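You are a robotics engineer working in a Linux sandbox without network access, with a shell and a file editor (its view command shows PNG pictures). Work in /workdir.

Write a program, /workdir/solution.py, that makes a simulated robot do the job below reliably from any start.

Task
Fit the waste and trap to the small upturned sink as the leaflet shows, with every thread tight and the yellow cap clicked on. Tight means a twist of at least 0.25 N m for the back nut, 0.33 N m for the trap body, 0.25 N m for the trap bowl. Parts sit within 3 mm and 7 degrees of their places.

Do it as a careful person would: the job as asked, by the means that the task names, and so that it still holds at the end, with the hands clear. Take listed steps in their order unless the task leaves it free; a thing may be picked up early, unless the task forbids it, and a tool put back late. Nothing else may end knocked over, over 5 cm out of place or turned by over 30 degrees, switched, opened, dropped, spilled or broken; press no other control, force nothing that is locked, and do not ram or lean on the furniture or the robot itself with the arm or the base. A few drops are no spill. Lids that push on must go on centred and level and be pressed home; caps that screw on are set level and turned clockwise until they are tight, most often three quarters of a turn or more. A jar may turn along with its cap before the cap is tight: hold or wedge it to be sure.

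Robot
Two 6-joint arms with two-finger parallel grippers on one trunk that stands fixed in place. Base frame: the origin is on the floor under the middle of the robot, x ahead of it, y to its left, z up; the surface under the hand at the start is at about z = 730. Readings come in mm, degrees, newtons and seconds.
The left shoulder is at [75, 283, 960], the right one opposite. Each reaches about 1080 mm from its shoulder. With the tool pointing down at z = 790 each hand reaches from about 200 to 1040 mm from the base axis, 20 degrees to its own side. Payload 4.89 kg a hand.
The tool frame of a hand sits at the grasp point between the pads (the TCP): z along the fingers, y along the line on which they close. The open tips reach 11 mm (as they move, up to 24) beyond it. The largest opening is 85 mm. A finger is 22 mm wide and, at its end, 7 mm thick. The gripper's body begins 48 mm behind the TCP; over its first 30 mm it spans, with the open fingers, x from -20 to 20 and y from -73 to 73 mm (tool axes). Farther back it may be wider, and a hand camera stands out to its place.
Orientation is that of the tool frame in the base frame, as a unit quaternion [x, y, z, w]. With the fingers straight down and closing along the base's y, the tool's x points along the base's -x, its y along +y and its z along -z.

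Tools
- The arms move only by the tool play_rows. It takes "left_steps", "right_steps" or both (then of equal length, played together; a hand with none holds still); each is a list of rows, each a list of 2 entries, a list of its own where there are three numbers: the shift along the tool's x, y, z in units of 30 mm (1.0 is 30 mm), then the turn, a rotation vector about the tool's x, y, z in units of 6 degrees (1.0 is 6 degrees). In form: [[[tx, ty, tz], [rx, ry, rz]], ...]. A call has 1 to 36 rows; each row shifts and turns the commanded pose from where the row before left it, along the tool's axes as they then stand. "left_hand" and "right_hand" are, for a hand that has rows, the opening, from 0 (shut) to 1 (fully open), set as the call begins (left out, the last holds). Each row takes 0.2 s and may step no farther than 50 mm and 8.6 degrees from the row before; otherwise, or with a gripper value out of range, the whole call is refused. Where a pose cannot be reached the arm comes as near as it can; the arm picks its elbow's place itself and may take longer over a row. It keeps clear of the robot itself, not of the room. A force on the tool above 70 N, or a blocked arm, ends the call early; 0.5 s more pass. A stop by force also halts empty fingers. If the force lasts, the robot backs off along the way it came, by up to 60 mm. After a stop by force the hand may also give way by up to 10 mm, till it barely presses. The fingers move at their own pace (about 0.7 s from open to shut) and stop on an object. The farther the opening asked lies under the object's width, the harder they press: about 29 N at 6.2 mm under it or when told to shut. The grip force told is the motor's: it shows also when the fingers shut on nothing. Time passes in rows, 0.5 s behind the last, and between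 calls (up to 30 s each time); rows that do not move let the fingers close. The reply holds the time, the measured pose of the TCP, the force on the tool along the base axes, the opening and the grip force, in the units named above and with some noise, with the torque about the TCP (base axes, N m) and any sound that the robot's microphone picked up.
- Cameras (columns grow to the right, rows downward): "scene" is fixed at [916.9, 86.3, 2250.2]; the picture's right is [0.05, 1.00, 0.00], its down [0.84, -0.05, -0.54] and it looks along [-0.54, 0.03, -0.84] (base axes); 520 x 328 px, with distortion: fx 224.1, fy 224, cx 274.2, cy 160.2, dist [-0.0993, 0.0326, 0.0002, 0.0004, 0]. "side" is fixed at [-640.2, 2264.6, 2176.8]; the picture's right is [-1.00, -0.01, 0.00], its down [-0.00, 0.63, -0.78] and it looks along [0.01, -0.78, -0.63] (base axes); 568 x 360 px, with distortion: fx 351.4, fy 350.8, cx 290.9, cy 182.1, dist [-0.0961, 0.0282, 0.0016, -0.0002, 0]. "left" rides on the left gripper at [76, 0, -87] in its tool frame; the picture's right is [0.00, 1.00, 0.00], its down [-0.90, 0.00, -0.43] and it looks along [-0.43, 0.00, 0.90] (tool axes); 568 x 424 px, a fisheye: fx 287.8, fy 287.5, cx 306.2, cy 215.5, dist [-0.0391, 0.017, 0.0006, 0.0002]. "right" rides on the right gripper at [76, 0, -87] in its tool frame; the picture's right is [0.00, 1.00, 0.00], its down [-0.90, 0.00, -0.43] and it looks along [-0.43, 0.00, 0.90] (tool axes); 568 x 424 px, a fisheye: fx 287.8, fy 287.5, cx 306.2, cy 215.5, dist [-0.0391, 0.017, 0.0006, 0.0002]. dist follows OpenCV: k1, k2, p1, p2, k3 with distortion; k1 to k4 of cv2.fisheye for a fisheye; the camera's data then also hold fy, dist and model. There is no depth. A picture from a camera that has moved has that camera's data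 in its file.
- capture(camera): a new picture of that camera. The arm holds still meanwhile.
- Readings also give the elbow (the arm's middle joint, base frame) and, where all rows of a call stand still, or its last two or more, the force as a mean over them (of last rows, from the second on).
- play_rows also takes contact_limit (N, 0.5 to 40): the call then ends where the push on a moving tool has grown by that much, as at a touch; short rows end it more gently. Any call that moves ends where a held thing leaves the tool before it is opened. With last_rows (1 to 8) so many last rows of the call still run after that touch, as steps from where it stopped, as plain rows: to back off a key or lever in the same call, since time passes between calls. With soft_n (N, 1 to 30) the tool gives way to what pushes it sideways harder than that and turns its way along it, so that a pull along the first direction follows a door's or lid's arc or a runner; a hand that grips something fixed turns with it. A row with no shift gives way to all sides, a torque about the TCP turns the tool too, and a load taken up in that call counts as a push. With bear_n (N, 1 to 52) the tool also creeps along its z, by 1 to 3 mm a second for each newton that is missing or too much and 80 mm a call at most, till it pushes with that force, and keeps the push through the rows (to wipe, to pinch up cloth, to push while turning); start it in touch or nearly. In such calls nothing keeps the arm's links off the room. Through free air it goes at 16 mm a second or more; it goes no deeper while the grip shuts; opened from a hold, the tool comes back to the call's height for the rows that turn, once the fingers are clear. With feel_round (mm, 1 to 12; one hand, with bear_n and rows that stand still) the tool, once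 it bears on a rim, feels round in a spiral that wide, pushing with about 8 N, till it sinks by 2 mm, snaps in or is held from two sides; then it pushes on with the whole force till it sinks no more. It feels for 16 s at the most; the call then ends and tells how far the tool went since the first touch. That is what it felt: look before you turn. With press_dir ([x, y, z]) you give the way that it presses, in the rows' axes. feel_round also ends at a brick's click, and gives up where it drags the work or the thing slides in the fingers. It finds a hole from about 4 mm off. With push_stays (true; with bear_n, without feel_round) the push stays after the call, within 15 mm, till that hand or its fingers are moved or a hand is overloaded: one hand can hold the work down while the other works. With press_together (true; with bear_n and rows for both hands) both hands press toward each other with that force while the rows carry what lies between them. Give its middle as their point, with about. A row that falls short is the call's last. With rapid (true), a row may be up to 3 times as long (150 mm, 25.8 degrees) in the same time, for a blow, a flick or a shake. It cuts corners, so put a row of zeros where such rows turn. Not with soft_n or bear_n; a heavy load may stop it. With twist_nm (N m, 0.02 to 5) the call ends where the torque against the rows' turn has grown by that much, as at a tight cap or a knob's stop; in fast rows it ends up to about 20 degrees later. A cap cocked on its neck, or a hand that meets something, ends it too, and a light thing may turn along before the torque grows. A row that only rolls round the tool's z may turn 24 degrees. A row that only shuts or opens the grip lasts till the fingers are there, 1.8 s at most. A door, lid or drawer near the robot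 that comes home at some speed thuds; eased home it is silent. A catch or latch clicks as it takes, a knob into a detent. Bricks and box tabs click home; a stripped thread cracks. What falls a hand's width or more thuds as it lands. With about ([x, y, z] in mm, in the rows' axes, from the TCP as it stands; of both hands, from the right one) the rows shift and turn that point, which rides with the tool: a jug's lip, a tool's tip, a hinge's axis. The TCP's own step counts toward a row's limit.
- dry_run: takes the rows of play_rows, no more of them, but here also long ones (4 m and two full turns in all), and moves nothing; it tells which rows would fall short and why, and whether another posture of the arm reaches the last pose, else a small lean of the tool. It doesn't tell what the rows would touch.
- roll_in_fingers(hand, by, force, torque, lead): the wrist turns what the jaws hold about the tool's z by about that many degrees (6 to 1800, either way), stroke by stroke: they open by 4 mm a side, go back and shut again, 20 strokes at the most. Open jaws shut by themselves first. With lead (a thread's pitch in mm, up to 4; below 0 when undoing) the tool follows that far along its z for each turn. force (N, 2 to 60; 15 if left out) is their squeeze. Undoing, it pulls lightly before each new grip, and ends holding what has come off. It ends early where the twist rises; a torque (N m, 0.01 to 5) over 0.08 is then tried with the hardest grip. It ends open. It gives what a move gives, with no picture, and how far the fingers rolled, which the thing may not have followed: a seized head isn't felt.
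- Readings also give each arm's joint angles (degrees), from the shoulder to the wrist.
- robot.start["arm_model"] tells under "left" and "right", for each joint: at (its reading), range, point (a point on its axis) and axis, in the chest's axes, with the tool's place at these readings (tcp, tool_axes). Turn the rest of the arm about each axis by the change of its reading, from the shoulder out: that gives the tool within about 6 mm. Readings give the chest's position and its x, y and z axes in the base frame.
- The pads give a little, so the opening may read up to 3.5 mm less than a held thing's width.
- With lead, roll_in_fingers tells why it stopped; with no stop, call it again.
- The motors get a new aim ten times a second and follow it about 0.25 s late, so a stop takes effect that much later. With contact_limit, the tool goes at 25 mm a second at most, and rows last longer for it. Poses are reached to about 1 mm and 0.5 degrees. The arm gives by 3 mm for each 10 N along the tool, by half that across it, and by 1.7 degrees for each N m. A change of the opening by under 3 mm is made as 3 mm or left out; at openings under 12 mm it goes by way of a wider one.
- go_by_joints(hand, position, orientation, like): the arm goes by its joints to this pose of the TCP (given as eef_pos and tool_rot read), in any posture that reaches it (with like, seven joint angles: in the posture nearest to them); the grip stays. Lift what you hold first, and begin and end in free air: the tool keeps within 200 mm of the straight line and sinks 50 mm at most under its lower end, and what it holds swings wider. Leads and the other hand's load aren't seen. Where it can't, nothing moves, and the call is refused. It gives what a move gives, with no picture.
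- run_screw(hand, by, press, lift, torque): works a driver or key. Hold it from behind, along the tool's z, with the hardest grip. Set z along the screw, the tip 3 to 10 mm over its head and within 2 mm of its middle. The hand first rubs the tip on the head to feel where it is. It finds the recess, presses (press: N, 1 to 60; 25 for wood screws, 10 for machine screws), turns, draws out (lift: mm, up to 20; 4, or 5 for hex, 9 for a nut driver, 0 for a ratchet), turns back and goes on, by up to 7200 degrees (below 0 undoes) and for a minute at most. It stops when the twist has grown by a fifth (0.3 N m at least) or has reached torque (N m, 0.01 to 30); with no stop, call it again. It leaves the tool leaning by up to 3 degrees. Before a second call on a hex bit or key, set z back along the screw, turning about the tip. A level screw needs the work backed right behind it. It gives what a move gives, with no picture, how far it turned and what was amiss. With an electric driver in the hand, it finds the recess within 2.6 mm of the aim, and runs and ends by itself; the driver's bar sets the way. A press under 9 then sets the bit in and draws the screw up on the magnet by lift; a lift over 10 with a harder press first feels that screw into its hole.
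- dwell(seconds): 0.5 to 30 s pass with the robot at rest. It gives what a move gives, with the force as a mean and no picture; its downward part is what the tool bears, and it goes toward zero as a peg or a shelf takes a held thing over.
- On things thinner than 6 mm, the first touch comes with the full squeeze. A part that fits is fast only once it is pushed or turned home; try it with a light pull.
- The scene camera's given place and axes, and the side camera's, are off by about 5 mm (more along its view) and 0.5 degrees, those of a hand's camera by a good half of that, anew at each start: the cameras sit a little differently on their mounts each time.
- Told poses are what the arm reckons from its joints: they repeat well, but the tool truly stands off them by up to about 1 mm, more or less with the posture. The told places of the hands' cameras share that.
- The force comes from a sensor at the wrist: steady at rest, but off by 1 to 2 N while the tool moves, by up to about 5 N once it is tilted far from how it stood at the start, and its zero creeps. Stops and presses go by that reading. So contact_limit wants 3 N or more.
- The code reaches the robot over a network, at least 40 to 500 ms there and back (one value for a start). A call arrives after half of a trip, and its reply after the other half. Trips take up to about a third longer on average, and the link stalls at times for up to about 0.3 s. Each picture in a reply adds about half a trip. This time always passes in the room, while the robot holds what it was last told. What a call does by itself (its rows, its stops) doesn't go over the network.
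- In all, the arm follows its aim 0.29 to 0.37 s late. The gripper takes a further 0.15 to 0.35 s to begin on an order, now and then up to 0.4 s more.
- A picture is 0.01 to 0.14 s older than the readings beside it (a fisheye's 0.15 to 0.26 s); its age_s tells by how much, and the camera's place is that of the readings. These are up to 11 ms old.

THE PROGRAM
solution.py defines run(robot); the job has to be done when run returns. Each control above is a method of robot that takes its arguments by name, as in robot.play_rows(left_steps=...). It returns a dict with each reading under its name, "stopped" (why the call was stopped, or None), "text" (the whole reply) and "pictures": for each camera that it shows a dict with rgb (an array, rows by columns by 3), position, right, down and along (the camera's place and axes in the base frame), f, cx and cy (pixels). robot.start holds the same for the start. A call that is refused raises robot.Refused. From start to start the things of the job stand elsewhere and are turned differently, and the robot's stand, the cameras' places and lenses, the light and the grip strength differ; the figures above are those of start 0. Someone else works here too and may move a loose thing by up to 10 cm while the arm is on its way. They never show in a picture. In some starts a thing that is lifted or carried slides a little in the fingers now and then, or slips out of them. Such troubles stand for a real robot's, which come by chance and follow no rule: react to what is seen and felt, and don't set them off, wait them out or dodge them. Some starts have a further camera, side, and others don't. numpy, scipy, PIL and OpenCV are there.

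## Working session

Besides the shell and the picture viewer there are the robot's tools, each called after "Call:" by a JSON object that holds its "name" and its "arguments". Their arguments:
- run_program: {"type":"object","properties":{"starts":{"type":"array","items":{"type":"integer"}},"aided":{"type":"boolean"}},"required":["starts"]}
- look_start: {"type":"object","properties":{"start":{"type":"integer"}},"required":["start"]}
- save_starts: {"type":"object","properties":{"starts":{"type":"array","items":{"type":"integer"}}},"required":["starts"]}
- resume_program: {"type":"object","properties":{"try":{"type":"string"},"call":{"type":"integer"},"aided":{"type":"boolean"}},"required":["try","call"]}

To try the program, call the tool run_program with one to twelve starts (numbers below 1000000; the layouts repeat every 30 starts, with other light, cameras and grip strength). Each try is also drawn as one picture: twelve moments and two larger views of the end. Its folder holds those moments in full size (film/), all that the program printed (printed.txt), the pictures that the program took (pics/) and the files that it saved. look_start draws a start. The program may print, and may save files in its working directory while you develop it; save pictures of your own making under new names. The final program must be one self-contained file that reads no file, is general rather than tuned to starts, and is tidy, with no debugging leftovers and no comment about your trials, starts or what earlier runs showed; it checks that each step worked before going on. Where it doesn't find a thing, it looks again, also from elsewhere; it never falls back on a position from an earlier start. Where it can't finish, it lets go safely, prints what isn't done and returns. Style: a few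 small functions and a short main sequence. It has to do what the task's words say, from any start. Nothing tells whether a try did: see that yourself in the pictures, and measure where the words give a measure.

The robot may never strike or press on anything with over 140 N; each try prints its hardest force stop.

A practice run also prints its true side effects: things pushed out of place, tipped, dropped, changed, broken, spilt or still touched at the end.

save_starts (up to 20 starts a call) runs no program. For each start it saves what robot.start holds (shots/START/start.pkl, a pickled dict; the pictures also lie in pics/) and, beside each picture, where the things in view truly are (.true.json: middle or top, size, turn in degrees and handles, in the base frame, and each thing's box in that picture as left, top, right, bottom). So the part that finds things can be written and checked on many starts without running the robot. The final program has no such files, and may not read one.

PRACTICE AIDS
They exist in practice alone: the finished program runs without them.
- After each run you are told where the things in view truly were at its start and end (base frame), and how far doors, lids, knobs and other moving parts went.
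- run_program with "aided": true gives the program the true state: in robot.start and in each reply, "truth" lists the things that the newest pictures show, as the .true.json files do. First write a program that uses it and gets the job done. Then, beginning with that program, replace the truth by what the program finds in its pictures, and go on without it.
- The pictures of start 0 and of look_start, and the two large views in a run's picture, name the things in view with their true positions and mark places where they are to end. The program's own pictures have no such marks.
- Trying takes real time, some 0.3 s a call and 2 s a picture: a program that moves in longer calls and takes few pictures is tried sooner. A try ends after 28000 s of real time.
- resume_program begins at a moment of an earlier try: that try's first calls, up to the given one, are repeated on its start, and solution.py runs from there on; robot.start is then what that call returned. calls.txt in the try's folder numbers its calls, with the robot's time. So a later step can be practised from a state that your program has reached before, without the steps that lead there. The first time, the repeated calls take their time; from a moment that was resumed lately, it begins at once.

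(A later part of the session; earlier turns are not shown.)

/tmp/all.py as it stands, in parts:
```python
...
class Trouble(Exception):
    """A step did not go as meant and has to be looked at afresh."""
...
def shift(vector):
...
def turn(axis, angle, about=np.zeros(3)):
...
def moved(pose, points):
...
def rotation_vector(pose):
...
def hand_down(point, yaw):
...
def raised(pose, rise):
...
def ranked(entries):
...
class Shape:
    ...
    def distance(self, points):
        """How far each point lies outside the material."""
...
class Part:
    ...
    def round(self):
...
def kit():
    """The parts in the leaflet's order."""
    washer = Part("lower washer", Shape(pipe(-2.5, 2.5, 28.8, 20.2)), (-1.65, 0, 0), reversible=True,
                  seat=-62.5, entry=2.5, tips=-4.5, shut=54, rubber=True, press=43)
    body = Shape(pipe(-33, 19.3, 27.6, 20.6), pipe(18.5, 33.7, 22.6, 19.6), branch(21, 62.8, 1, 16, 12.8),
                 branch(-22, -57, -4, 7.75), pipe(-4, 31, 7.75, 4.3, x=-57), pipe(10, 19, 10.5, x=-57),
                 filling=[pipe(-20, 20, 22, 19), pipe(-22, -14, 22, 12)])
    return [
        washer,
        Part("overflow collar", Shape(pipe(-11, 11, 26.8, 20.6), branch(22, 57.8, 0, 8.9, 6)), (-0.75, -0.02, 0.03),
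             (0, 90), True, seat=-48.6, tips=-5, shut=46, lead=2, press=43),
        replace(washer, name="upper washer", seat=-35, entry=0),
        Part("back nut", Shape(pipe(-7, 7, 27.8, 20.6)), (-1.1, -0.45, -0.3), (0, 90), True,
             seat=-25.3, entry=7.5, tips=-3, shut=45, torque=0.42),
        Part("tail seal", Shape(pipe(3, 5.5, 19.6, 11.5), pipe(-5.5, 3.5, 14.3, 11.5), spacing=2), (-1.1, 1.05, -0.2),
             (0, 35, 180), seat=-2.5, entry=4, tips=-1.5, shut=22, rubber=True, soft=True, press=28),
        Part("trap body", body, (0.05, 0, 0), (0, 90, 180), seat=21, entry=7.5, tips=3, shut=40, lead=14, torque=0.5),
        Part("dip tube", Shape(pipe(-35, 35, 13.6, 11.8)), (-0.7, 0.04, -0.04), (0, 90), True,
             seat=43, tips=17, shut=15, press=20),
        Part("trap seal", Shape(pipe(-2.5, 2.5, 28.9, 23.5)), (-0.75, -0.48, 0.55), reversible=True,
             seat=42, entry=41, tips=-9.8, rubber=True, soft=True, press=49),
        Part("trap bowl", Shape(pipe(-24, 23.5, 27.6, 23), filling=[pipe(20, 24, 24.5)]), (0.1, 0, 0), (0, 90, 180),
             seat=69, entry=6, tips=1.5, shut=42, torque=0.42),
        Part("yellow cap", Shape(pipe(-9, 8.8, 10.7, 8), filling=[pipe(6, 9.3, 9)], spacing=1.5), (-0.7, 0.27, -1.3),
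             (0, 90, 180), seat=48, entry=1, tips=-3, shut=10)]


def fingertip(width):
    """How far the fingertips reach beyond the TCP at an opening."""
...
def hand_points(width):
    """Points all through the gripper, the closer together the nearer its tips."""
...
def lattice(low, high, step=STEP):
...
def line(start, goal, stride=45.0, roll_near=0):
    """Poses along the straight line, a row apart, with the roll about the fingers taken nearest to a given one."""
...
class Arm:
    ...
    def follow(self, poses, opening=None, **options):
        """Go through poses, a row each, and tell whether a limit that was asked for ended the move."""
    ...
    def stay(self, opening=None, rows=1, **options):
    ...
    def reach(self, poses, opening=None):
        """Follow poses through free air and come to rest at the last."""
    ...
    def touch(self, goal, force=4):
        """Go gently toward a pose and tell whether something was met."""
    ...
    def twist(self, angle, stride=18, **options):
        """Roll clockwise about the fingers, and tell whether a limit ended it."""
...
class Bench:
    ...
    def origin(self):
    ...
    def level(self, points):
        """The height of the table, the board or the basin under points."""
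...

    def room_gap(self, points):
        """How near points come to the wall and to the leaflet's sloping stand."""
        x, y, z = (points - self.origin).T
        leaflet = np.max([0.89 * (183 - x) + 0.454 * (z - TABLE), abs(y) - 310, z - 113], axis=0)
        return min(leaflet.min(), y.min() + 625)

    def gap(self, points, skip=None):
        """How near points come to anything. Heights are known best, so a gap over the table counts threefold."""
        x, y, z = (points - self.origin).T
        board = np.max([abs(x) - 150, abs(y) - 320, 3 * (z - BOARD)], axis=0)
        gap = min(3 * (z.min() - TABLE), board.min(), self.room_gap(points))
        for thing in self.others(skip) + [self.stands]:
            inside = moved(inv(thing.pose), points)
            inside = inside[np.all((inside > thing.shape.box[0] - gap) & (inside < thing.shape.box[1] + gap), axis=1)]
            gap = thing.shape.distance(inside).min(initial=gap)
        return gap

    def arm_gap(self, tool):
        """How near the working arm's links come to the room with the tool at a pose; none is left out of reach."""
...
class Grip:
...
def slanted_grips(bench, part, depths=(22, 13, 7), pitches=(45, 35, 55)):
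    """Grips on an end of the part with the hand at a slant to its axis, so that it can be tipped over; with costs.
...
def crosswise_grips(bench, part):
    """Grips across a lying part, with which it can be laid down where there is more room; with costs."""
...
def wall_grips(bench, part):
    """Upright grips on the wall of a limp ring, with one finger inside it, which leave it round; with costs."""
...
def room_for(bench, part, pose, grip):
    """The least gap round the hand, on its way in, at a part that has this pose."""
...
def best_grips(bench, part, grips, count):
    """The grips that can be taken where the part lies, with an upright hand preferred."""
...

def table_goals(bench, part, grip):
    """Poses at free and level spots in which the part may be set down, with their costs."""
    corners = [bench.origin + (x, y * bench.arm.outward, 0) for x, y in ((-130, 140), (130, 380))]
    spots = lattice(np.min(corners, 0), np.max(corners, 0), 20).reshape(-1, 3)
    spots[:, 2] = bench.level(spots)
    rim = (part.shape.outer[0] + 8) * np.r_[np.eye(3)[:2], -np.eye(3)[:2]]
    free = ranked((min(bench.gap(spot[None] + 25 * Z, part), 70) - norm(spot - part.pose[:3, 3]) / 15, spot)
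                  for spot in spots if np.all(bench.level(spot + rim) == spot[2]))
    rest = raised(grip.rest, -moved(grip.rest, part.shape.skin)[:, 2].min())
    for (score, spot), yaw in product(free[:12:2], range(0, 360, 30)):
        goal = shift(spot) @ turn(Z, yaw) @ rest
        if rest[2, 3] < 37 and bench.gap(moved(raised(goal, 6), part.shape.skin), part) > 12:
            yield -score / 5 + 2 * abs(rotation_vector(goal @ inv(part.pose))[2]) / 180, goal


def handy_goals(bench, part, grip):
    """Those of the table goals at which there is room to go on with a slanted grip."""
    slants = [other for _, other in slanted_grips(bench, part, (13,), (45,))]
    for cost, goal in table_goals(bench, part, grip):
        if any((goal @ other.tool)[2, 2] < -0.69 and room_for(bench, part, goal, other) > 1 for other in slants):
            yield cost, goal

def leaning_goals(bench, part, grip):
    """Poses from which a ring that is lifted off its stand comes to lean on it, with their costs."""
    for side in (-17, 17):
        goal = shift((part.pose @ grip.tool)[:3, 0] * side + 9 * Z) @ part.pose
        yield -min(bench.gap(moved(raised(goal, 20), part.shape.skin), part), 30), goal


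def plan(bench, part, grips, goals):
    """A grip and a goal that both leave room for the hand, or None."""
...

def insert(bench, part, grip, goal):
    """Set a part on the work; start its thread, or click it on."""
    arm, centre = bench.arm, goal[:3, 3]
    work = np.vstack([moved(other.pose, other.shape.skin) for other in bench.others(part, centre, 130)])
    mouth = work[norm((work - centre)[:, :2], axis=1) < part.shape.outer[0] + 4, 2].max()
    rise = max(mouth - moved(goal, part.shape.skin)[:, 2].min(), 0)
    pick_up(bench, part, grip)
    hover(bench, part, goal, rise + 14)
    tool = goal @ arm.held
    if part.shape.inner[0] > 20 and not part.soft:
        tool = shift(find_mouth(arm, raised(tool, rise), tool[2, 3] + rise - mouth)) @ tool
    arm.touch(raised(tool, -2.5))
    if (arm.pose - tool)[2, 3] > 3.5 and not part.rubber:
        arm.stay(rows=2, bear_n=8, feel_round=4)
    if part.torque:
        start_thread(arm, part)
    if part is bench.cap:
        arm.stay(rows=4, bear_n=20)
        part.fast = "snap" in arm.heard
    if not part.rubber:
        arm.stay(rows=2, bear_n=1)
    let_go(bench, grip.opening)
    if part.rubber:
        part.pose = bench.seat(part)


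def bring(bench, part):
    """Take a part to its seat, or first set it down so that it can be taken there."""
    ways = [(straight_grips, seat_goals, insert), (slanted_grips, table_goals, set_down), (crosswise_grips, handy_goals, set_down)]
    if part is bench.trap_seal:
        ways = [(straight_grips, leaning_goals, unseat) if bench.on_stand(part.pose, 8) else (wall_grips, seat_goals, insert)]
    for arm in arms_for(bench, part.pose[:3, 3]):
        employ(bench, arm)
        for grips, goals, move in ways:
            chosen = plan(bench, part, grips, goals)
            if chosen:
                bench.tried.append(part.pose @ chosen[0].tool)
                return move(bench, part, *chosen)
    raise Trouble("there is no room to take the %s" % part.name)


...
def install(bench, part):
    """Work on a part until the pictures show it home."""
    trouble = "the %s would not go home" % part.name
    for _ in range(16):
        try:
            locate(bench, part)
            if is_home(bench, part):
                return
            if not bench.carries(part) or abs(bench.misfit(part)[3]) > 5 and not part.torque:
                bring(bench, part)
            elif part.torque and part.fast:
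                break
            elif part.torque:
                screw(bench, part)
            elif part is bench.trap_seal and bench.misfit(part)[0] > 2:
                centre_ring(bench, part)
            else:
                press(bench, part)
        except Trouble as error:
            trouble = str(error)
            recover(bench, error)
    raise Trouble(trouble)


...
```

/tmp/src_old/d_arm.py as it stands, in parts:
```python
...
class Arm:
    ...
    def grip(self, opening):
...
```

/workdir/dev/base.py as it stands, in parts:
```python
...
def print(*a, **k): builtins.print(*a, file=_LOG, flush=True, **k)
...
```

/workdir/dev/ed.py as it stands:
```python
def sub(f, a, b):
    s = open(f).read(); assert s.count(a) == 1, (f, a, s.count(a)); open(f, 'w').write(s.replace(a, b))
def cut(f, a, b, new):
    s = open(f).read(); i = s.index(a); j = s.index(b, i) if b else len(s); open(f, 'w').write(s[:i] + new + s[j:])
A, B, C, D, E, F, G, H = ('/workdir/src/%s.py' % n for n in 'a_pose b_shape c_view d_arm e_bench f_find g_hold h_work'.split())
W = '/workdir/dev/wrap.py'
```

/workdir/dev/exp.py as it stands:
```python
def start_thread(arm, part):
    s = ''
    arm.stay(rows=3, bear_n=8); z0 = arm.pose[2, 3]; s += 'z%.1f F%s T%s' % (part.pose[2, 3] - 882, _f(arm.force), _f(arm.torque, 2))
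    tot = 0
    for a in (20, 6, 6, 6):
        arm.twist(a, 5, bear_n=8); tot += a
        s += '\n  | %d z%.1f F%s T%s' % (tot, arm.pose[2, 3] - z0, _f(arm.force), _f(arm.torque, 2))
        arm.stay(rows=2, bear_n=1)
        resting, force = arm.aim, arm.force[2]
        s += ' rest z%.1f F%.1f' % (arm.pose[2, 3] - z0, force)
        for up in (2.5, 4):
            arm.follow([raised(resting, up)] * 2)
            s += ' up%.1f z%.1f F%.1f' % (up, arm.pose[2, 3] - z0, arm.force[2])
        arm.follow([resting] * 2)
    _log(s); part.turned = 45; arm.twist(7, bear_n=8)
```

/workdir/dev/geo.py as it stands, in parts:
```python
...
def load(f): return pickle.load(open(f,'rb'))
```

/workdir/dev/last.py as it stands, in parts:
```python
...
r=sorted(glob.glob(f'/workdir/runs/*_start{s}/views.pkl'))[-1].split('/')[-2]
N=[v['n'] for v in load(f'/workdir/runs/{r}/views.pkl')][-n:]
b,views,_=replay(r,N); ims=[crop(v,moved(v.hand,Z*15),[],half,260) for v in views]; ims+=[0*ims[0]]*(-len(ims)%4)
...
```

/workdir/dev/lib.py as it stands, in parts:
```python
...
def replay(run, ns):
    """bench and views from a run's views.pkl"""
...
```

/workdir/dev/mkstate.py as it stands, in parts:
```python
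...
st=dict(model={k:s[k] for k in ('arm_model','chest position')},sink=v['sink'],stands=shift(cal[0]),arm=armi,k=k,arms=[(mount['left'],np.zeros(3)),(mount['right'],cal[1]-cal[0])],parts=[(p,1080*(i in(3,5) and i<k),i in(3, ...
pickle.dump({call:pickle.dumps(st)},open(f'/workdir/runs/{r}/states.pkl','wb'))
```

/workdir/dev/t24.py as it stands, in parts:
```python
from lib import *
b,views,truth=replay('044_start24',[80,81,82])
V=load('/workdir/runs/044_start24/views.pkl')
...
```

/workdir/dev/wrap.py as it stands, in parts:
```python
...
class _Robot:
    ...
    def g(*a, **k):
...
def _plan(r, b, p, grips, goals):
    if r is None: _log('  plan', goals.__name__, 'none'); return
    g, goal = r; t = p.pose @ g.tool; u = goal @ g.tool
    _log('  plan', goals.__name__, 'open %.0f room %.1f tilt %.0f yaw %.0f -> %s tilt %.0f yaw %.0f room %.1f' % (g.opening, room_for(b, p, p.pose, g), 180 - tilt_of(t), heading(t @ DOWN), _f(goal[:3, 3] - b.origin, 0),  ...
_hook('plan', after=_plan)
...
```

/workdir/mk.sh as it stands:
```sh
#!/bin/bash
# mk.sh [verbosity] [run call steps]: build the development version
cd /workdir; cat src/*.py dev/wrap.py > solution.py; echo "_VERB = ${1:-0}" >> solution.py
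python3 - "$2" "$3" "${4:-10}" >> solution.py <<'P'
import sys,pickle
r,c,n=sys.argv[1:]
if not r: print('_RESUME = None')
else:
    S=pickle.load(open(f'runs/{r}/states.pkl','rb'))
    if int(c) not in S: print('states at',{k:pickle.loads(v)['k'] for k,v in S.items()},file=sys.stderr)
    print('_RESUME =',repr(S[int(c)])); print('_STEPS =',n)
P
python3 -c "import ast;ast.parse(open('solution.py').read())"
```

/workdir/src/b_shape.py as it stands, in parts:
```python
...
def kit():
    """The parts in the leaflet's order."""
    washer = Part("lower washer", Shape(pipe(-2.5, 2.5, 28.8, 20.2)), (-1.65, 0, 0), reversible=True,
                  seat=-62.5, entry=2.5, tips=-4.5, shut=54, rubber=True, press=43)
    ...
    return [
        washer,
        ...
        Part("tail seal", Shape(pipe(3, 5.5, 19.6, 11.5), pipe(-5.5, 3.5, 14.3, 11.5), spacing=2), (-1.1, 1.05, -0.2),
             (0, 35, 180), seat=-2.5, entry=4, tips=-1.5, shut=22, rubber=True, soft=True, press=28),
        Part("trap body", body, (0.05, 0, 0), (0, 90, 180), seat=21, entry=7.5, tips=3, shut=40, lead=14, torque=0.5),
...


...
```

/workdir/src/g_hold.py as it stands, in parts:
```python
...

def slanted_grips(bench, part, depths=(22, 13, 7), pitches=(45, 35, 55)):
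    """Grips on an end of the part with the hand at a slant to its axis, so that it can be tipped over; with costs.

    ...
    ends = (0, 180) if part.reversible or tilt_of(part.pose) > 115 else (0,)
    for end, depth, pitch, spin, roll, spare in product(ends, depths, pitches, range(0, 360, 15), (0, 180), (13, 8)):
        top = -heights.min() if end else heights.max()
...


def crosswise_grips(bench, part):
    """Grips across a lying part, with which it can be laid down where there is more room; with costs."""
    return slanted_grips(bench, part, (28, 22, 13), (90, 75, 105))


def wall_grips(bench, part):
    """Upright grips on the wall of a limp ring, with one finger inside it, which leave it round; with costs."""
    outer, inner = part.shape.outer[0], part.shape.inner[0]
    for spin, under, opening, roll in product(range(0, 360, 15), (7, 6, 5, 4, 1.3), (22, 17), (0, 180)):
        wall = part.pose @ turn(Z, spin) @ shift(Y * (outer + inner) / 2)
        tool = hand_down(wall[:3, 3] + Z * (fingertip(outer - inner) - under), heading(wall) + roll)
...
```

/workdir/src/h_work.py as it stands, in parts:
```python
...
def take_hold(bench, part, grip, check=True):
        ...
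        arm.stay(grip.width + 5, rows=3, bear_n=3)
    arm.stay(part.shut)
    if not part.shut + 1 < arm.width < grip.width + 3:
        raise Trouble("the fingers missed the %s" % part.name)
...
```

```bash
cd /workdir/dev; python3 - <<'E'
from ed import *
cut(H,'def start_thread(','def insert(','''def start_thread(arm, part):
    """Turn the held part till a light pull shows that its thread has taken.

    A thread ends three turns after it takes, so one that is late is lifted off and started again.
    """
    start = arm.aim
    for _ in range(8):
        arm.stay(rows=3, bear_n=10)
        arm.twist(20, 5, bear_n=10)
        arm.stay(rows=2, bear_n=1)
        resting = arm.aim
        arm.follow([raised(resting, 3.5)] * 2)
        if (arm.pose - resting)[2, 3] < 1.3:
            arm.follow([resting])
            part.turned = 45
            return arm.twist(25, bear_n=8)
        arm.reach(line(arm.aim, raised(start, 5)))
        arm.touch(raised(start, -1), 6)
    raise Trouble("the thread of the %s did not take" % part.name)


''')
cut(G,'def table_goals(','def leaning_goals(','''def table_goals(bench, part, grip):
    """Poses at free and level spots in which the part may be set down and then taken anew, with their costs."""
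    corners = [bench.origin + (x, y * bench.arm.outward, 0) for x, y in ((-130, 140), (130, 380))]
    spots = lattice(np.min(corners, 0), np.max(corners, 0), 20).reshape(-1, 3)
    spots[:, 2] = bench.level(spots)
    rim = (part.shape.outer[0] + 8) * np.r_[np.eye(3)[:2], -np.eye(3)[:2]]
    free = ranked((min(bench.gap(spot[None] + 25 * Z, part), 70) - norm(spot - part.pose[:3, 3]) / 15, spot)
                  for spot in spots if np.all(bench.level(spot + rim) == spot[2])
                  and bench.arm_gap(hand_down(spot + 30 * Z, 0)) > 0)
    rest = raised(grip.rest, -moved(grip.rest, part.shape.skin)[:, 2].min())
    slants = [other for _, other in slanted_grips(bench, part, (13,), (45,))]
    for (score, spot), yaw in product(free[:12:2], range(0, 360, 30)):
        goal = shift(spot) @ turn(Z, yaw) @ rest
        handy = abs(rest[2, 2]) > 0.9 or any(
            (goal @ other.tool)[2, 2] < -0.69 and room_for(bench, part, goal, other) > 1 for other in slants)
        if rest[2, 3] < 37 and bench.gap(moved(raised(goal, 6), part.shape.skin), part) > 12 and handy:
            yield -score / 5 + 2 * abs(rotation_vector(goal @ inv(part.pose))[2]) / 180, goal


''')
sub(H,'(crosswise_grips, handy_goals, set_down)','(crosswise_grips, table_goals, set_down)')
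sub(E,'''    def room_gap(self, points):
        """How near points come to the wall and to the leaflet's sloping stand."""
        x, y, z = (points - self.origin).T
        leaflet = np.max([0.89 * (183 - x)''','''    def room_gap(self, points, part=None):
        """How near points come to the wall and to the leaflet's sloping stand, whose foot must be beyond a part on the table."""
        x, y, z = (points - self.origin).T
        foot = max(183, moved(part.pose, part.shape.skin)[:, 0].max() - self.origin[0] + 20 if part else 0)
        leaflet = np.max([0.89 * (foot - x)''')
sub(E,'board.min(), self.room_gap(points))','board.min(), self.room_gap(points, skip))')
sub(B,'tips=-1.5, shut=22','tips=-1.5, shut=20')
sub(H,'''            elif part.torque and part.fast:
                break
''','''            elif part.torque and part.fast:
                return print("The %s is tight, but not quite in its place." % part.name)
''')
E
cd ..; cat runs/044_*/log.txt runs/058_*/log.txt | grep 'examine tail seal.*mis' | sed 's/.*mis([^,]*,//; s/,.*//' | sort -n | tr '\n' ' '; grep -n 'gap(.*, part)\|gap(.*load)' src/*.py | wc -l; cat > dev/t28.py <<'E'
from lib import *
for r,name in (('058_start11','trap body'),('058_start15','yellow cap'),('058_start13','yellow cap'),('044_start24','trap body')):
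    V=load(f'/workdir/runs/{r}/views.pkl'); S=load(f'/workdir/runs/{r}/states.pkl')
    k=5 if 'body' in name else 9
    c=min(c for c,v in S.items() if pickle.loads(v)['k']==k)
    v=[v for v in V if v['call']>c+7][0]; b,views,truth=replay(r,[v['n']]); p=b.parts[k]; b.arm=b.arms[1]
    for grips,goals in ((straight_grips,seat_goals),(slanted_grips,table_goals),(crosswise_grips,table_goals)):
        t0=time.time(); c=plan(b,p,grips,goals)
        if c: g,goal=c; t=p.pose@g.tool; print(r,grips.__name__,'room %.1f'%room_for(b,p,p.pose,g),(p.pose[:3,3]-b.origin).round(),t[:3,2],'->',(goal[:3,3]-b.origin).round(),goal[:3,2],'%.1fs'%(time.time()-t0)); break
        else: print(r,grips.__name__,'none','%.1fs'%(time.time()-t0))
E
cd dev; OMP_NUM_THREADS=1 python3 t28.py
```

```text
1.6 1.6 1.6 1.7 1.7 1.8 1.9 1.9 1.9 1.9 2.0 2.0 2.0 2.0 2.0 2.1 2.1 2.2 2.3 2.3 2.3 2.4 2.4 8
058_start11 straight_grips none 0.7s
058_start11 slanted_grips room 7.5 [-100. -227. -109.] [-0.71  0.   -0.71] -> [ -90. -180. -109.] [0. 0. 1.] 3.6s
058_start15 straight_grips none 0.0s
058_start15 slanted_grips room 7.3 [ 192. -231. -143.] [ 0.71 -0.   -0.71] -> [  10. -240. -131.] [-1.  0. -0.] 2.6s
058_start13 straight_grips none 0.0s
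058_start13 slanted_grips none 0.3s
058_start13 crosswise_grips none 0.3s
044_start24 straight_grips none 0.0s
044_start24 slanted_grips none 0.5s
044_start24 crosswise_grips room 1.5 [ -26. -353. -119.] [-0.    0.22 -0.98] -> [ -70. -280. -115.] [-0.5  -0.87  0.  ] 2.2s
```

```bash
cd /workdir/dev; python3 - <<'E'
from ed import *
sub(B,'seat=-2.5, entry=4,','seat=-1.5, entry=3,')
cut(G,'def crosswise_grips(','def wall_grips(','''def crosswise_grips(bench, part):
    """Grips across a lying part or on its two ends, with which it can be laid down where there is more room; with costs."""
    yield from slanted_grips(bench, part, (28, 22, 13), (90, 75, 105))
    length = np.ptp(part.shape.skin[:, 2])
    for spin, roll, spare in product(range(0, 360, 15), (90, 270), (13, 8)):
        tool = turn(Z, spin) @ turn(Y, 90) @ hand_down(Z * (fingertip(length) - 6), roll)
        yield 3, Grip(tool, length, length + spare, turn(Y, -90) @ turn(Z, -spin))


''')
sub(H,'''    arm.stay(part.shut)
    if not part.shut + 1 < arm.width < grip.width + 3:''','''    shut = min(part.shut, grip.width - 3)
    arm.stay(shut)
    if not shut + 1 < arm.width < grip.width + 3:''')
E
sed -i 's/min(part.shut, grip.width - 3)/part.shut if part.shut < grip.width else grip.width - 8/' ../src/h_work.py; OMP_NUM_THREADS=1 python3 t28.py | grep start13; cd ..; ./mk.sh 0
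```

```text
058_start13 straight_grips none 0.0s
058_start13 slanted_grips none 0.3s
058_start13 crosswise_grips none 0.4s
```

```bash
cd /workdir/dev; cat > t29.py <<'E'
from lib import *
r='058_start13'; V=load(f'/workdir/runs/{r}/views.pkl')
b,views,truth=replay(r,[149]); p=b.cap; b.arm=b.arms[1]; print(p.pose[:3,3]-b.origin,p.pose[:3,2])
n=0
for c,g in crosswise_grips(b,p):
    tool=p.pose@g.tool
    if tool[2,2]<-0.9 and abs(tool[2,1])<0.13 and c in (0,3) and g.opening-g.width<9:
        hand=moved(tool,hand_points(round(g.opening)))
        print('%.1f'%c,tool[:3,2],tool[:3,0],'w %.0f shut %.1f gap %.1f room %.1f self %.1f arm %.0f'%(g.width,p.shape.distance(moved(g.tool,hand_points(math.ceil(g.width)))).min(),b.gap(hand,p),b.room_gap(hand,p),p.shape.distance(moved(inv(p.pose),hand)).min(),b.arm_gap(tool)))
print(len(best_grips(b,p,crosswise_grips(b,p),6)))
E
OMP_NUM_THREADS=1 python3 t29.py | head -12
```

```text
[ 170.21  -98.53 -140.93] [-0.99 -0.11  0.02]
0.0 [-0.03  0.12 -0.99] [-0.99 -0.11  0.02] w 21 shut 0.4 gap -0.6 room 18.2 self 4.0 arm 21
0.0 [-0.03  0.12 -0.99] [ 0.99  0.11 -0.02] w 21 shut 0.4 gap -14.4 room -14.4 self 4.0 arm -inf
3.0 [-0.03  0.12 -0.99] [-0.99 -0.11  0.02] w 21 shut 0.4 gap -0.5 room 21.1 self 4.0 arm 24
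3.0 [-0.03  0.12 -0.99] [ 0.99  0.11 -0.02] w 21 shut 0.4 gap -11.4 room -11.4 self 4.0 arm -inf
3.0 [-0.03  0.12 -0.99] [ 0.11 -0.99 -0.12] w 18 shut -0.3 gap -1.0 room 4.3 self 3.7 arm 20
3.0 [-0.03  0.12 -0.99] [-0.11  0.99  0.12] w 18 shut -0.3 gap -1.0 room 4.3 self 3.7 arm 20
3.0 [ 0.   -0.14 -0.99] [ 0.11 -0.98  0.14] w 18 shut -0.3 gap -0.9 room 7.4 self 3.7 arm 24
3.0 [ 0.   -0.14 -0.99] [-0.11  0.98 -0.14] w 18 shut -0.3 gap -0.9 room 7.4 self 3.7 arm 24
3.0 [ 0.03 -0.39 -0.92] [ 0.11 -0.91  0.39] w 18 shut -0.3 gap -3.8 room 6.3 self 3.7 arm 23
3.0 [ 0.03 -0.39 -0.92] [-0.11  0.91 -0.39] w 18 shut -0.3 gap -3.8 room 6.3 self 3.7 arm 23
3.0 [-0.06  0.37 -0.93] [ 0.1  -0.92 -0.37] w 18 shut -0.3 gap -3.2 room 0.4 self 3.7 arm 11
```

```bash
cd /workdir/dev; python3 - <<'E'
from ed import *
sub(G,'def slanted_grips(','''def spins(part):
    """Turns about a part's axis; when it lies, one of them points straight up."""
    x, y, z = part.pose[2, :3]
    return np.arange(0, 360, 15) + (math.degrees(math.atan2(y, x)) if abs(z) < 0.8 else 0)


def slanted_grips(''')
sub(G,'product(ends, depths, pitches, range(0, 360, 15), (0, 180), (13, 8))','product(ends, depths, pitches, spins(part), (0, 180), (13, 8))')
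sub(G,'product(range(0, 360, 15), (90, 270), (13, 8))','product(spins(part), (90, 270), (13, 8))')
E
OMP_NUM_THREADS=1 python3 t28.py | grep -v straight; cd ..; ./mk.sh 0
cat > sm.sh <<'E'
#!/bin/bash
# sm.sh run: one line per try, with troubles
for d in $(ls -d /workdir/runs/$1_start* | sort -t t -k3 -n); do
echo "${d##*_start}: $(grep -c DONE $d/log.txt) $(grep -h 'screwed' $d/log.txt | sed 's/.*total //; s/ .*//' | tr '\n' ' ')took $(grep -h 'took after' $d/log.txt | sed 's/.*after //; s/ .*//' | tr '\n' ' ')ring $(grep -c 'examine trap seal' $d/log.txt) $(grep -h 'TROUBLE\|Traceback' $d/log.txt | sed 's/^\[\([0-9]*\) [0-9]*\]/\1/; s/!! TROUBLE in //; s/the //g' | cut -c1-60 | head -${2:-3} | tr '\n' '|')"
done
E
chmod +x sm.sh
```

```text
058_start11 slanted_grips room 7.5 [-100. -227. -109.] [-0.71  0.   -0.71] -> [ -90. -180. -109.] [0. 0. 1.] 3.5s
058_start15 slanted_grips room 7.3 [ 192. -231. -143.] [ 0.71 -0.   -0.71] -> [  10. -240. -131.] [-1.  0. -0.] 2.7s
058_start13 slanted_grips room 3.0 [ 170.  -99. -141.] [ 0.56  0.06 -0.83] -> [  10. -220. -133.] [0. 0. 1.] 0.7s
044_start24 slanted_grips none 0.5s
044_start24 crosswise_grips room 7.3 [ -26. -353. -119.] [-0.04  0.21 -0.98] -> [ -70. -280. -114.] [-0.87 -0.5   0.  ] 2.0s
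```

Call:
{"name": "run_program", "arguments": {"starts": [16,17,18,19,20,21,22,23,25,28,29,11], "aided": true}}

```text
start 16: the program ran to its end; ended at 1588 s after 746 calls; force stops 0; side effects: none; picture: runs/060_start16/film.png
truly, at the start (base frame, mm): rubber washer middle [520.0, 220.0, 751.0], turned -90.0 degrees; overflow collar middle [631.0, 220.0, 751.0], turned 0.0 degrees; rubber washer middle [520.0, 305.0, 751.0], turned -90.0 degrees; tail seal middle [763.0, 205.0, 745.0], turned -147.0 degrees; dip tube middle [586.0, -322.0, 765.0], turned -79.0 degrees; trap seal middle [720.0, -150.0, 751.0], turned -90.0 degrees; back nut middle [562.0, 399.0, 737.0], turned -103.0 degrees; trap body middle [471.0, -152.0, 766.0], turned -17.0 degrees; trap bowl middle [625.0, -150.0, 764.0], turned -90.0 degrees; blanking cap middle [675.0, -321.0, 739.0], turned -170.0 degrees; small upturned sink middle [620.0, 35.0, 811.0], turned -90.0 degrees; wooden parts board middle [620.0, 35.0, 742.0], turned -90.0 degrees
truly, at the end (base frame, mm): rubber washer middle [617.0, 35.0, 847.0], turned -170.0 degrees; overflow collar middle [616.0, 20.0, 834.0], turned -92.0 degrees; rubber washer middle [616.0, 35.0, 820.0], turned -76.0 degrees; tail seal middle [616.0, 35.0, 880.0], turned -149.0 degrees; dip tube middle [616.0, 36.0, 925.0], turned -88.0 degrees; trap seal middle [617.0, 36.0, 924.0], turned -24.0 degrees; back nut middle [616.0, 35.0, 857.0], turned -41.0 degrees; trap body middle [617.0, 39.0, 903.0], turned -91.0 degrees; trap bowl middle [616.0, 35.0, 951.0], turned 99.0 degrees; blanking cap middle [618.0, 93.0, 930.0], turned 60.0 degrees

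start 17: the program ran to its end; ended at 36 s after 17 calls; force stops 0; side effects: none; picture: runs/060_start17/film.png
truly, at the start (base frame, mm): rubber washer middle [420.0, 70.0, 751.0], turned -90.0 degrees; overflow collar middle [531.0, 70.0, 751.0], turned 0.0 degrees; rubber washer middle [420.0, 155.0, 751.0], turned -90.0 degrees; tail seal middle [635.0, 57.0, 745.0], turned 171.0 degrees; dip tube middle [664.0, -377.0, 775.0], turned -18.0 degrees; trap seal middle [620.0, -300.0, 751.0], turned -90.0 degrees; back nut middle [593.0, 155.0, 747.0], turned 116.0 degrees; trap body middle [386.0, -311.0, 766.0], turned 12.0 degrees; trap bowl middle [525.0, -300.0, 764.0], turned -90.0 degrees; blanking cap middle [587.0, -459.0, 739.0], turned -84.0 degrees; small upturned sink middle [520.0, -115.0, 811.0], turned -90.0 degrees; waste leaflet middle [847.0, -74.0, 863.0], turned -88.0 degrees; wooden parts board middle [520.0, -115.0, 742.0], turned -90.0 degrees
truly, at the end (base frame, mm): rubber washer middle [420.0, 70.0, 751.0], turned -90.0 degrees; overflow collar middle [531.0, 70.0, 751.0], turned 0.0 degrees; rubber washer middle [420.0, 155.0, 751.0], turned -90.0 degrees; tail seal middle [635.0, 57.0, 745.0], turned 171.0 degrees; dip tube middle [664.0, -377.0, 775.0], turned -18.0 degrees; trap seal middle [620.0, -300.0, 751.0], turned -90.0 degrees; back nut middle [593.0, 155.0, 747.0], turned 116.0 degrees; trap body middle [386.0, -311.0, 766.0], turned 12.0 degrees; trap bowl middle [525.0, -300.0, 764.0], turned -90.0 degrees; blanking cap middle [587.0, -459.0, 739.0], turned -84.0 degrees; small upturned sink middle [520.0, -115.0, 811.0], turned -90.0 degrees
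Not fitted: lower washer, overflow collar, upper washer, back nut, tail seal, trap body, dip tube, trap seal, trap bowl, yellow cap (the left arm fell short).

start 18: the program ran to its end; ended at 1330 s after 578 calls; force stops 0; side effects: none; picture: runs/060_start18/film.png
truly, at the start (base frame, mm): rubber washer middle [520.0, 170.0, 751.0], turned -90.0 degrees; overflow collar middle [646.0, 168.0, 751.0], turned 0.0 degrees; rubber washer middle [520.0, 255.0, 751.0], turned -90.0 degrees; tail seal middle [725.0, 169.0, 745.0], turned -99.0 degrees; dip tube middle [643.0, -373.0, 765.0], turned 142.0 degrees; trap seal middle [720.0, -200.0, 751.0], turned -90.0 degrees; back nut middle [568.0, 335.0, 737.0], turned -7.0 degrees; trap body middle [520.0, -240.0, 773.0], turned -90.0 degrees; trap bowl middle [562.0, -360.0, 759.0], turned -21.0 degrees; blanking cap middle [619.0, -240.0, 749.0], turned 99.0 degrees; small upturned sink middle [620.0, -15.0, 811.0], turned -90.0 degrees; wooden parts board middle [620.0, -15.0, 742.0], turned -90.0 degrees
truly, at the end (base frame, mm): rubber washer middle [620.0, -14.0, 847.0], turned -95.0 degrees; overflow collar middle [619.0, -30.0, 834.0], turned -92.0 degrees; rubber washer middle [619.0, -14.0, 820.0], turned -107.0 degrees; tail seal middle [619.0, -15.0, 880.0], turned -95.0 degrees; dip tube middle [619.0, -14.0, 925.0], turned 140.0 degrees; trap seal middle [619.0, -15.0, 924.0], turned -71.0 degrees; back nut middle [619.0, -14.0, 857.0], turned 39.0 degrees; trap body middle [619.0, -11.0, 903.0], turned -91.0 degrees; trap bowl middle [619.0, -14.0, 951.0], turned 63.0 degrees; blanking cap middle [620.0, 44.0, 930.0], turned 174.0 degrees

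start 19: the program ran to its end; ended at 1673 s after 650 calls; force stops 0; side effects: none; picture: runs/060_start19/film.png
truly, at the start (base frame, mm): rubber washer middle [320.0, 220.0, 751.0], turned -90.0 degrees; overflow collar middle [431.0, 220.0, 751.0], turned 0.0 degrees; rubber washer middle [320.0, 305.0, 751.0], turned -90.0 degrees; tail seal middle [556.0, 247.0, 745.0], turned -147.0 degrees; dip tube middle [473.0, -233.0, 775.0], turned 89.0 degrees; trap seal middle [520.0, -150.0, 751.0], turned -90.0 degrees; back nut middle [348.0, 394.0, 737.0], turned 143.0 degrees; trap body middle [269.0, -206.0, 766.0], turned -88.0 degrees; trap bowl middle [584.0, -241.0, 761.0], turned -167.0 degrees; blanking cap middle [538.0, -305.0, 739.0], turned 150.0 degrees; small upturned sink middle [420.0, 35.0, 811.0], turned -90.0 degrees; waste leaflet middle [753.0, 46.0, 863.0], turned -89.0 degrees; wooden parts board middle [420.0, 35.0, 742.0], turned -90.0 degrees
truly, at the end (base frame, mm): rubber washer middle [420.0, 35.0, 847.0], turned -63.0 degrees; overflow collar middle [420.0, 20.0, 834.0], turned -91.0 degrees; rubber washer middle [421.0, 36.0, 820.0], turned -65.0 degrees; tail seal middle [420.0, 35.0, 880.0], turned -147.0 degrees; dip tube middle [473.0, -233.0, 775.0], turned 89.0 degrees; trap seal middle [520.0, -150.0, 751.0], turned -90.0 degrees; back nut middle [421.0, 36.0, 857.0], turned -4.0 degrees; trap body middle [270.0, -206.0, 766.0], turned -88.0 degrees; trap bowl middle [585.0, -241.0, 761.0], turned -167.0 degrees; blanking cap middle [538.0, -305.0, 739.0], turned 150.0 degrees
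Not fitted: trap body, dip tube, trap seal, trap bowl, yellow cap (the fingers did not get to the trap body).

start 20: the program ran to its end; ended at 1559 s after 690 calls; force stops 0; side effects: none; picture: runs/060_start20/film.png
truly, at the start (base frame, mm): rubber washer middle [320.0, 120.0, 751.0], turned -90.0 degrees; overflow collar middle [431.0, 120.0, 751.0], turned 0.0 degrees; rubber washer middle [320.0, 205.0, 751.0], turned -90.0 degrees; tail seal middle [520.0, 122.0, 745.0], turned -115.0 degrees; dip tube middle [423.0, -259.0, 775.0], turned 33.0 degrees; trap seal middle [520.0, -250.0, 751.0], turned -90.0 degrees; back nut middle [425.0, 295.0, 737.0], turned -138.0 degrees; trap body middle [253.0, -318.0, 763.0], turned 107.0 degrees; trap bowl middle [422.0, -424.0, 754.0], turned -33.0 degrees; blanking cap middle [385.0, -332.0, 749.0], turned -144.0 degrees; small upturned sink middle [420.0, -65.0, 811.0], turned -90.0 degrees; waste leaflet middle [711.0, -133.0, 863.0], turned -87.0 degrees; wooden parts board middle [420.0, -65.0, 742.0], turned -90.0 degrees
truly, at the end (base frame, mm): rubber washer middle [422.0, -56.0, 820.0], turned -109.0 degrees; overflow collar middle [422.0, -72.0, 834.0], turned -94.0 degrees; rubber washer middle [422.0, -57.0, 847.0], turned -44.0 degrees; tail seal middle [422.0, -56.0, 880.0], turned -127.0 degrees; dip tube middle [422.0, -56.0, 925.0], turned 31.0 degrees; trap seal middle [422.0, -56.0, 924.0], turned -85.0 degrees; back nut middle [422.0, -56.0, 857.0], turned -93.0 degrees; trap body middle [423.0, -53.0, 903.0], turned -98.0 degrees; trap bowl middle [422.0, -56.0, 951.0], turned 143.0 degrees; blanking cap middle [430.0, 1.0, 930.0], turned -66.0 degrees

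start 21: the program ran to its end; ended at 1430 s after 654 calls; force stops 0; side effects: none; picture: runs/060_start21/film.png
truly, at the start (base frame, mm): rubber washer middle [370.0, 120.0, 751.0], turned -90.0 degrees; overflow collar middle [460.0, 168.0, 751.0], turned -18.0 degrees; rubber washer middle [370.0, 205.0, 751.0], turned -90.0 degrees; tail seal middle [581.0, 111.0, 745.0], turned -17.0 degrees; dip tube middle [407.0, -376.0, 775.0], turned -40.0 degrees; trap seal middle [570.0, -250.0, 751.0], turned -90.0 degrees; back nut middle [541.0, 278.0, 743.0], turned -142.0 degrees; trap body middle [308.0, -284.0, 764.0], turned 55.0 degrees; trap bowl middle [638.0, -339.0, 760.0], turned 168.0 degrees; blanking cap middle [474.0, -262.0, 749.0], turned 8.0 degrees; waste leaflet middle [778.0, -34.0, 863.0], turned -79.0 degrees; small upturned sink middle [470.0, -65.0, 811.0], turned -90.0 degrees; wooden parts board middle [470.0, -65.0, 742.0], turned -90.0 degrees
truly, at the end (base frame, mm): rubber washer middle [475.0, -62.0, 847.0], turned -50.0 degrees; overflow collar middle [475.0, -76.0, 834.0], turned -93.0 degrees; rubber washer middle [475.0, -60.0, 820.0], turned -74.0 degrees; tail seal middle [475.0, -61.0, 880.0], turned -15.0 degrees; dip tube middle [475.0, -61.0, 925.0], turned -42.0 degrees; trap seal middle [475.0, -61.0, 924.0], turned -62.0 degrees; back nut middle [475.0, -61.0, 857.0], turned -117.0 degrees; trap body middle [475.0, -57.0, 903.0], turned -95.0 degrees; trap bowl middle [475.0, -61.0, 951.0], turned -50.0 degrees; blanking cap middle [480.0, -3.0, 930.0], turned 92.0 degrees

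start 22: the program ran to its end; ended at 1489 s after 666 calls; force stops 0; side effects: none; picture: runs/060_start22/film.png
truly, at the start (base frame, mm): rubber washer middle [420.0, 220.0, 751.0], turned -90.0 degrees; overflow collar middle [531.0, 220.0, 751.0], turned 0.0 degrees; rubber washer middle [420.0, 305.0, 751.0], turned -90.0 degrees; tail seal middle [656.0, 265.0, 745.0], turned -94.0 degrees; dip tube middle [492.0, -325.0, 744.0], turned -180.0 degrees; trap seal middle [620.0, -150.0, 751.0], turned -90.0 degrees; back nut middle [583.0, 329.0, 747.0], turned 93.0 degrees; trap body middle [414.0, -186.0, 767.0], turned 83.0 degrees; trap bowl middle [525.0, -150.0, 764.0], turned -90.0 degrees; blanking cap middle [634.0, -305.0, 739.0], turned 72.0 degrees; small upturned sink middle [520.0, 35.0, 811.0], turned -90.0 degrees; wooden parts board middle [520.0, 35.0, 742.0], turned -90.0 degrees; waste leaflet middle [825.0, -33.0, 863.0], turned -99.0 degrees
truly, at the end (base frame, mm): rubber washer middle [523.0, 38.0, 820.0], turned -91.0 degrees; overflow collar middle [522.0, 23.0, 834.0], turned -92.0 degrees; rubber washer middle [523.0, 39.0, 847.0], turned -80.0 degrees; tail seal middle [524.0, 39.0, 880.0], turned -93.0 degrees; dip tube middle [523.0, 39.0, 925.0], turned 88.0 degrees; trap seal middle [523.0, 39.0, 924.0], turned 42.0 degrees; back nut middle [523.0, 39.0, 857.0], turned -145.0 degrees; trap body middle [523.0, 42.0, 903.0], turned -93.0 degrees; trap bowl middle [523.0, 39.0, 951.0], turned 101.0 degrees; blanking cap middle [526.0, 97.0, 930.0], turned 39.0 degrees

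start 23: the program ran to its end; ended at 1509 s after 495 calls; force stops 0; side effects: none; picture: runs/060_start23/film.png
truly, at the start (base frame, mm): rubber washer middle [370.0, 120.0, 751.0], turned -90.0 degrees; overflow collar middle [489.0, 127.0, 751.0], turned 134.0 degrees; rubber washer middle [370.0, 205.0, 751.0], turned -90.0 degrees; tail seal middle [600.0, 160.0, 745.0], turned -63.0 degrees; dip tube middle [534.0, -403.0, 765.0], turned 39.0 degrees; trap seal middle [570.0, -250.0, 751.0], turned -90.0 degrees; back nut middle [538.0, 265.0, 744.0], turned -162.0 degrees; trap body middle [337.0, -248.0, 766.0], turned -21.0 degrees; trap bowl middle [374.0, -367.0, 764.0], turned 11.0 degrees; blanking cap middle [602.0, -372.0, 749.0], turned -124.0 degrees; small upturned sink middle [470.0, -65.0, 811.0], turned -90.0 degrees; waste leaflet middle [763.0, -79.0, 863.0], turned -93.0 degrees; wooden parts board middle [470.0, -65.0, 742.0], turned -90.0 degrees
truly, at the end (base frame, mm): rubber washer middle [470.0, -65.0, 847.0], turned 27.0 degrees; overflow collar middle [470.0, -80.0, 834.0], turned -91.0 degrees; rubber washer middle [469.0, -65.0, 820.0], turned -76.0 degrees; tail seal middle [470.0, -66.0, 880.0], turned -63.0 degrees; dip tube middle [534.0, -403.0, 765.0], turned 39.0 degrees; trap seal middle [570.0, -250.0, 751.0], turned -90.0 degrees; back nut middle [470.0, -65.0, 857.0], turned -138.0 degrees; trap body middle [333.0, -244.0, 766.0], turned -27.0 degrees; trap bowl middle [374.0, -367.0, 764.0], turned 11.0 degrees; blanking cap middle [602.0, -372.0, 749.0], turned -124.0 degrees
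Not fitted: trap body, dip tube, trap seal, trap bowl, yellow cap (the left arm fell short).

start 25: the program ran to its end; ended at 1296 s after 614 calls; force stops 0; side effects: none; picture: runs/060_start25/film.png
truly, at the start (base frame, mm): rubber washer middle [370.0, 220.0, 751.0], turned -90.0 degrees; overflow collar middle [481.0, 220.0, 751.0], turned 0.0 degrees; rubber washer middle [370.0, 305.0, 751.0], turned -90.0 degrees; tail seal middle [587.0, 250.0, 745.0], turned 178.0 degrees; dip tube middle [433.0, -144.0, 775.0], turned 21.0 degrees; trap seal middle [570.0, -150.0, 751.0], turned -90.0 degrees; back nut middle [482.0, 362.0, 745.0], turned 25.0 degrees; trap body middle [352.0, -214.0, 767.0], turned -123.0 degrees; trap bowl middle [507.0, -320.0, 754.0], turned -125.0 degrees; blanking cap middle [600.0, -279.0, 749.0], turned -118.0 degrees; small upturned sink middle [470.0, 35.0, 811.0], turned -90.0 degrees; waste leaflet middle [790.0, -12.0, 863.0], turned -100.0 degrees; wooden parts board middle [470.0, 35.0, 742.0], turned -90.0 degrees
truly, at the end (base frame, mm): rubber washer middle [468.0, 39.0, 820.0], turned -25.0 degrees; overflow collar middle [468.0, 24.0, 834.0], turned -91.0 degrees; rubber washer middle [468.0, 40.0, 847.0], turned -139.0 degrees; tail seal middle [468.0, 39.0, 880.0], turned 178.0 degrees; dip tube middle [469.0, 38.0, 925.0], turned 19.0 degrees; trap seal middle [468.0, 39.0, 924.0], turned -139.0 degrees; back nut middle [469.0, 39.0, 857.0], turned 60.0 degrees; trap body middle [469.0, 43.0, 903.0], turned -93.0 degrees; trap bowl middle [469.0, 39.0, 951.0], turned 61.0 degrees; blanking cap middle [471.0, 97.0, 930.0], turned -46.0 degrees

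start 28: the program ran to its end; ended at 1996 s after 888 calls; force stops 1, the hardest at 70 N; side effects: none; picture: runs/060_start28/film.png
truly, at the start (base frame, mm): rubber washer middle [370.0, 220.0, 751.0], turned -90.0 degrees; overflow collar middle [492.0, 235.0, 751.0], turned 17.0 degrees; rubber washer middle [370.0, 305.0, 751.0], turned -90.0 degrees; tail seal middle [614.0, 206.0, 745.0], turned 27.0 degrees; dip tube middle [444.0, -337.0, 744.0], turned 176.0 degrees; trap seal middle [570.0, -150.0, 751.0], turned -90.0 degrees; back nut middle [515.0, 392.0, 737.0], turned 33.0 degrees; trap body middle [337.0, -276.0, 766.0], turned 120.0 degrees; trap bowl middle [440.0, -152.0, 764.0], turned 162.0 degrees; blanking cap middle [436.0, -245.0, 749.0], turned 31.0 degrees; small upturned sink middle [470.0, 35.0, 811.0], turned -90.0 degrees; wooden parts board middle [470.0, 35.0, 742.0], turned -90.0 degrees; waste leaflet middle [803.0, 59.0, 863.0], turned -100.0 degrees
truly, at the end (base frame, mm): rubber washer middle [489.0, 31.0, 820.0], turned -95.0 degrees; overflow collar middle [479.0, 19.0, 834.0], turned -124.0 degrees; rubber washer middle [489.0, 31.0, 847.0], turned -141.0 degrees; tail seal middle [489.0, 32.0, 880.0], turned -3.0 degrees; dip tube middle [490.0, 32.0, 925.0], turned 120.0 degrees; trap seal middle [489.0, 31.0, 924.0], turned -94.0 degrees; back nut middle [489.0, 32.0, 857.0], turned 51.0 degrees; trap body middle [491.0, 34.0, 903.0], turned -127.0 degrees; trap bowl middle [489.0, 32.0, 951.0], turned -44.0 degrees; blanking cap middle [487.0, 94.0, 827.0], turned 95.0 degrees
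Not fitted: yellow cap (the right arm fell short).

start 29: the program ran to its end; ended at 1668 s after 654 calls; force stops 0; side effects: none; picture: runs/060_start29/film.png
truly, at the start (base frame, mm): rubber washer middle [470.0, 220.0, 751.0], turned -90.0 degrees; overflow collar middle [604.0, 256.0, 751.0], turned 71.0 degrees; rubber washer middle [470.0, 305.0, 751.0], turned -90.0 degrees; tail seal middle [675.0, 265.0, 745.0], turned -90.0 degrees; dip tube middle [533.0, -327.0, 744.0], turned 3.0 degrees; trap seal middle [670.0, -150.0, 751.0], turned -90.0 degrees; back nut middle [552.0, 404.0, 737.0], turned 101.0 degrees; trap body middle [453.0, -194.0, 767.0], turned 87.0 degrees; trap bowl middle [731.0, -246.0, 762.0], turned -28.0 degrees; blanking cap middle [549.0, -279.0, 749.0], turned -101.0 degrees; small upturned sink middle [570.0, 35.0, 811.0], turned -90.0 degrees; wooden parts board middle [570.0, 35.0, 742.0], turned -90.0 degrees; waste leaflet middle [876.0, 35.0, 863.0], turned -91.0 degrees
truly, at the end (base frame, mm): rubber washer middle [564.0, 35.0, 820.0], turned -65.0 degrees; overflow collar middle [563.0, 20.0, 834.0], turned -94.0 degrees; rubber washer middle [564.0, 36.0, 847.0], turned -38.0 degrees; tail seal middle [563.0, 35.0, 880.0], turned -94.0 degrees; dip tube middle [564.0, 35.0, 925.0], turned 5.0 degrees; trap seal middle [564.0, 35.0, 924.0], turned -30.0 degrees; back nut middle [564.0, 35.0, 857.0], turned -171.0 degrees; trap body middle [565.0, 39.0, 903.0], turned -96.0 degrees; trap bowl middle [564.0, 35.0, 951.0], turned 158.0 degrees; blanking cap middle [571.0, 93.0, 930.0], turned -47.0 degrees

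start 11: the program ran to its end; ended at 1366 s after 636 calls; force stops 0; side effects: none; picture: runs/060_start11/film.png
truly, at the start (base frame, mm): rubber washer middle [320.0, 70.0, 751.0], turned -90.0 degrees; overflow collar middle [431.0, 70.0, 751.0], turned 0.0 degrees; rubber washer middle [320.0, 155.0, 751.0], turned -90.0 degrees; tail seal middle [567.0, 50.0, 745.0], turned 115.0 degrees; dip tube middle [552.0, -394.0, 775.0], turned 59.0 degrees; trap seal middle [520.0, -300.0, 751.0], turned -90.0 degrees; back nut middle [447.0, 163.0, 747.0], turned 38.0 degrees; trap body middle [320.0, -340.0, 773.0], turned -90.0 degrees; trap bowl middle [428.0, -466.0, 754.0], turned 8.0 degrees; blanking cap middle [393.0, -368.0, 749.0], turned -65.0 degrees; small upturned sink middle [420.0, -115.0, 811.0], turned -90.0 degrees; wooden parts board middle [420.0, -115.0, 742.0], turned -90.0 degrees; waste leaflet middle [714.0, -139.0, 863.0], turned -87.0 degrees
truly, at the end (base frame, mm): rubber washer middle [420.0, -121.0, 847.0], turned -51.0 degrees; overflow collar middle [420.0, -137.0, 834.0], turned -92.0 degrees; rubber washer middle [420.0, -122.0, 820.0], turned -63.0 degrees; tail seal middle [420.0, -122.0, 880.0], turned 119.0 degrees; dip tube middle [419.0, -121.0, 925.0], turned 65.0 degrees; trap seal middle [419.0, -122.0, 924.0], turned 154.0 degrees; back nut middle [420.0, -122.0, 857.0], turned 143.0 degrees; trap body middle [420.0, -118.0, 903.0], turned -95.0 degrees; trap bowl middle [420.0, -122.0, 951.0], turned -178.0 degrees; blanking cap middle [425.0, -64.0, 930.0], turned -8.0 degrees
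```

```bash
cd /workdir; ./sm.sh 060
```

```text
11: 11 1105 1096 1102 took 6 6 6 ring 6 166 take_hold back nut is no longer there|
16: 11 1100 1096 1092 took 6 6 6 ring 5 
17: 0 took ring 0 16 go left arm fell short|
18: 11 1095 1093 1090 took 6 6 6 ring 6 
19: 5 1088 took 6 ring 1 103 take_hold fingers missed lower washer|117 take_hold fingers missed lower washer|131 take_hold fingers missed lower washer|
20: 11 1092 1100 1114 took 6 6 6 ring 13 
21: 11 1091 1097 1088 took 6 6 42 ring 6 
22: 11 1092 1097 1091 took 6 6 6 ring 6 
23: 5 1094 took 6 ring 1 276 go left arm fell short|287 go left arm fell short|304 go left arm fell short|
25: 11 1094 1097 1100 took 6 6 6 ring 5 479 take_hold fingers did not get to trap bowl|
28: 10 1088 1098 1154 took 6 6 6 ring 6 586 start_thread thread of trap bowl did not take|657 go right arm fell short|704 go right arm fell short|
29: 11 1094 1097 1094 took 6 6 6 ring 5 
```

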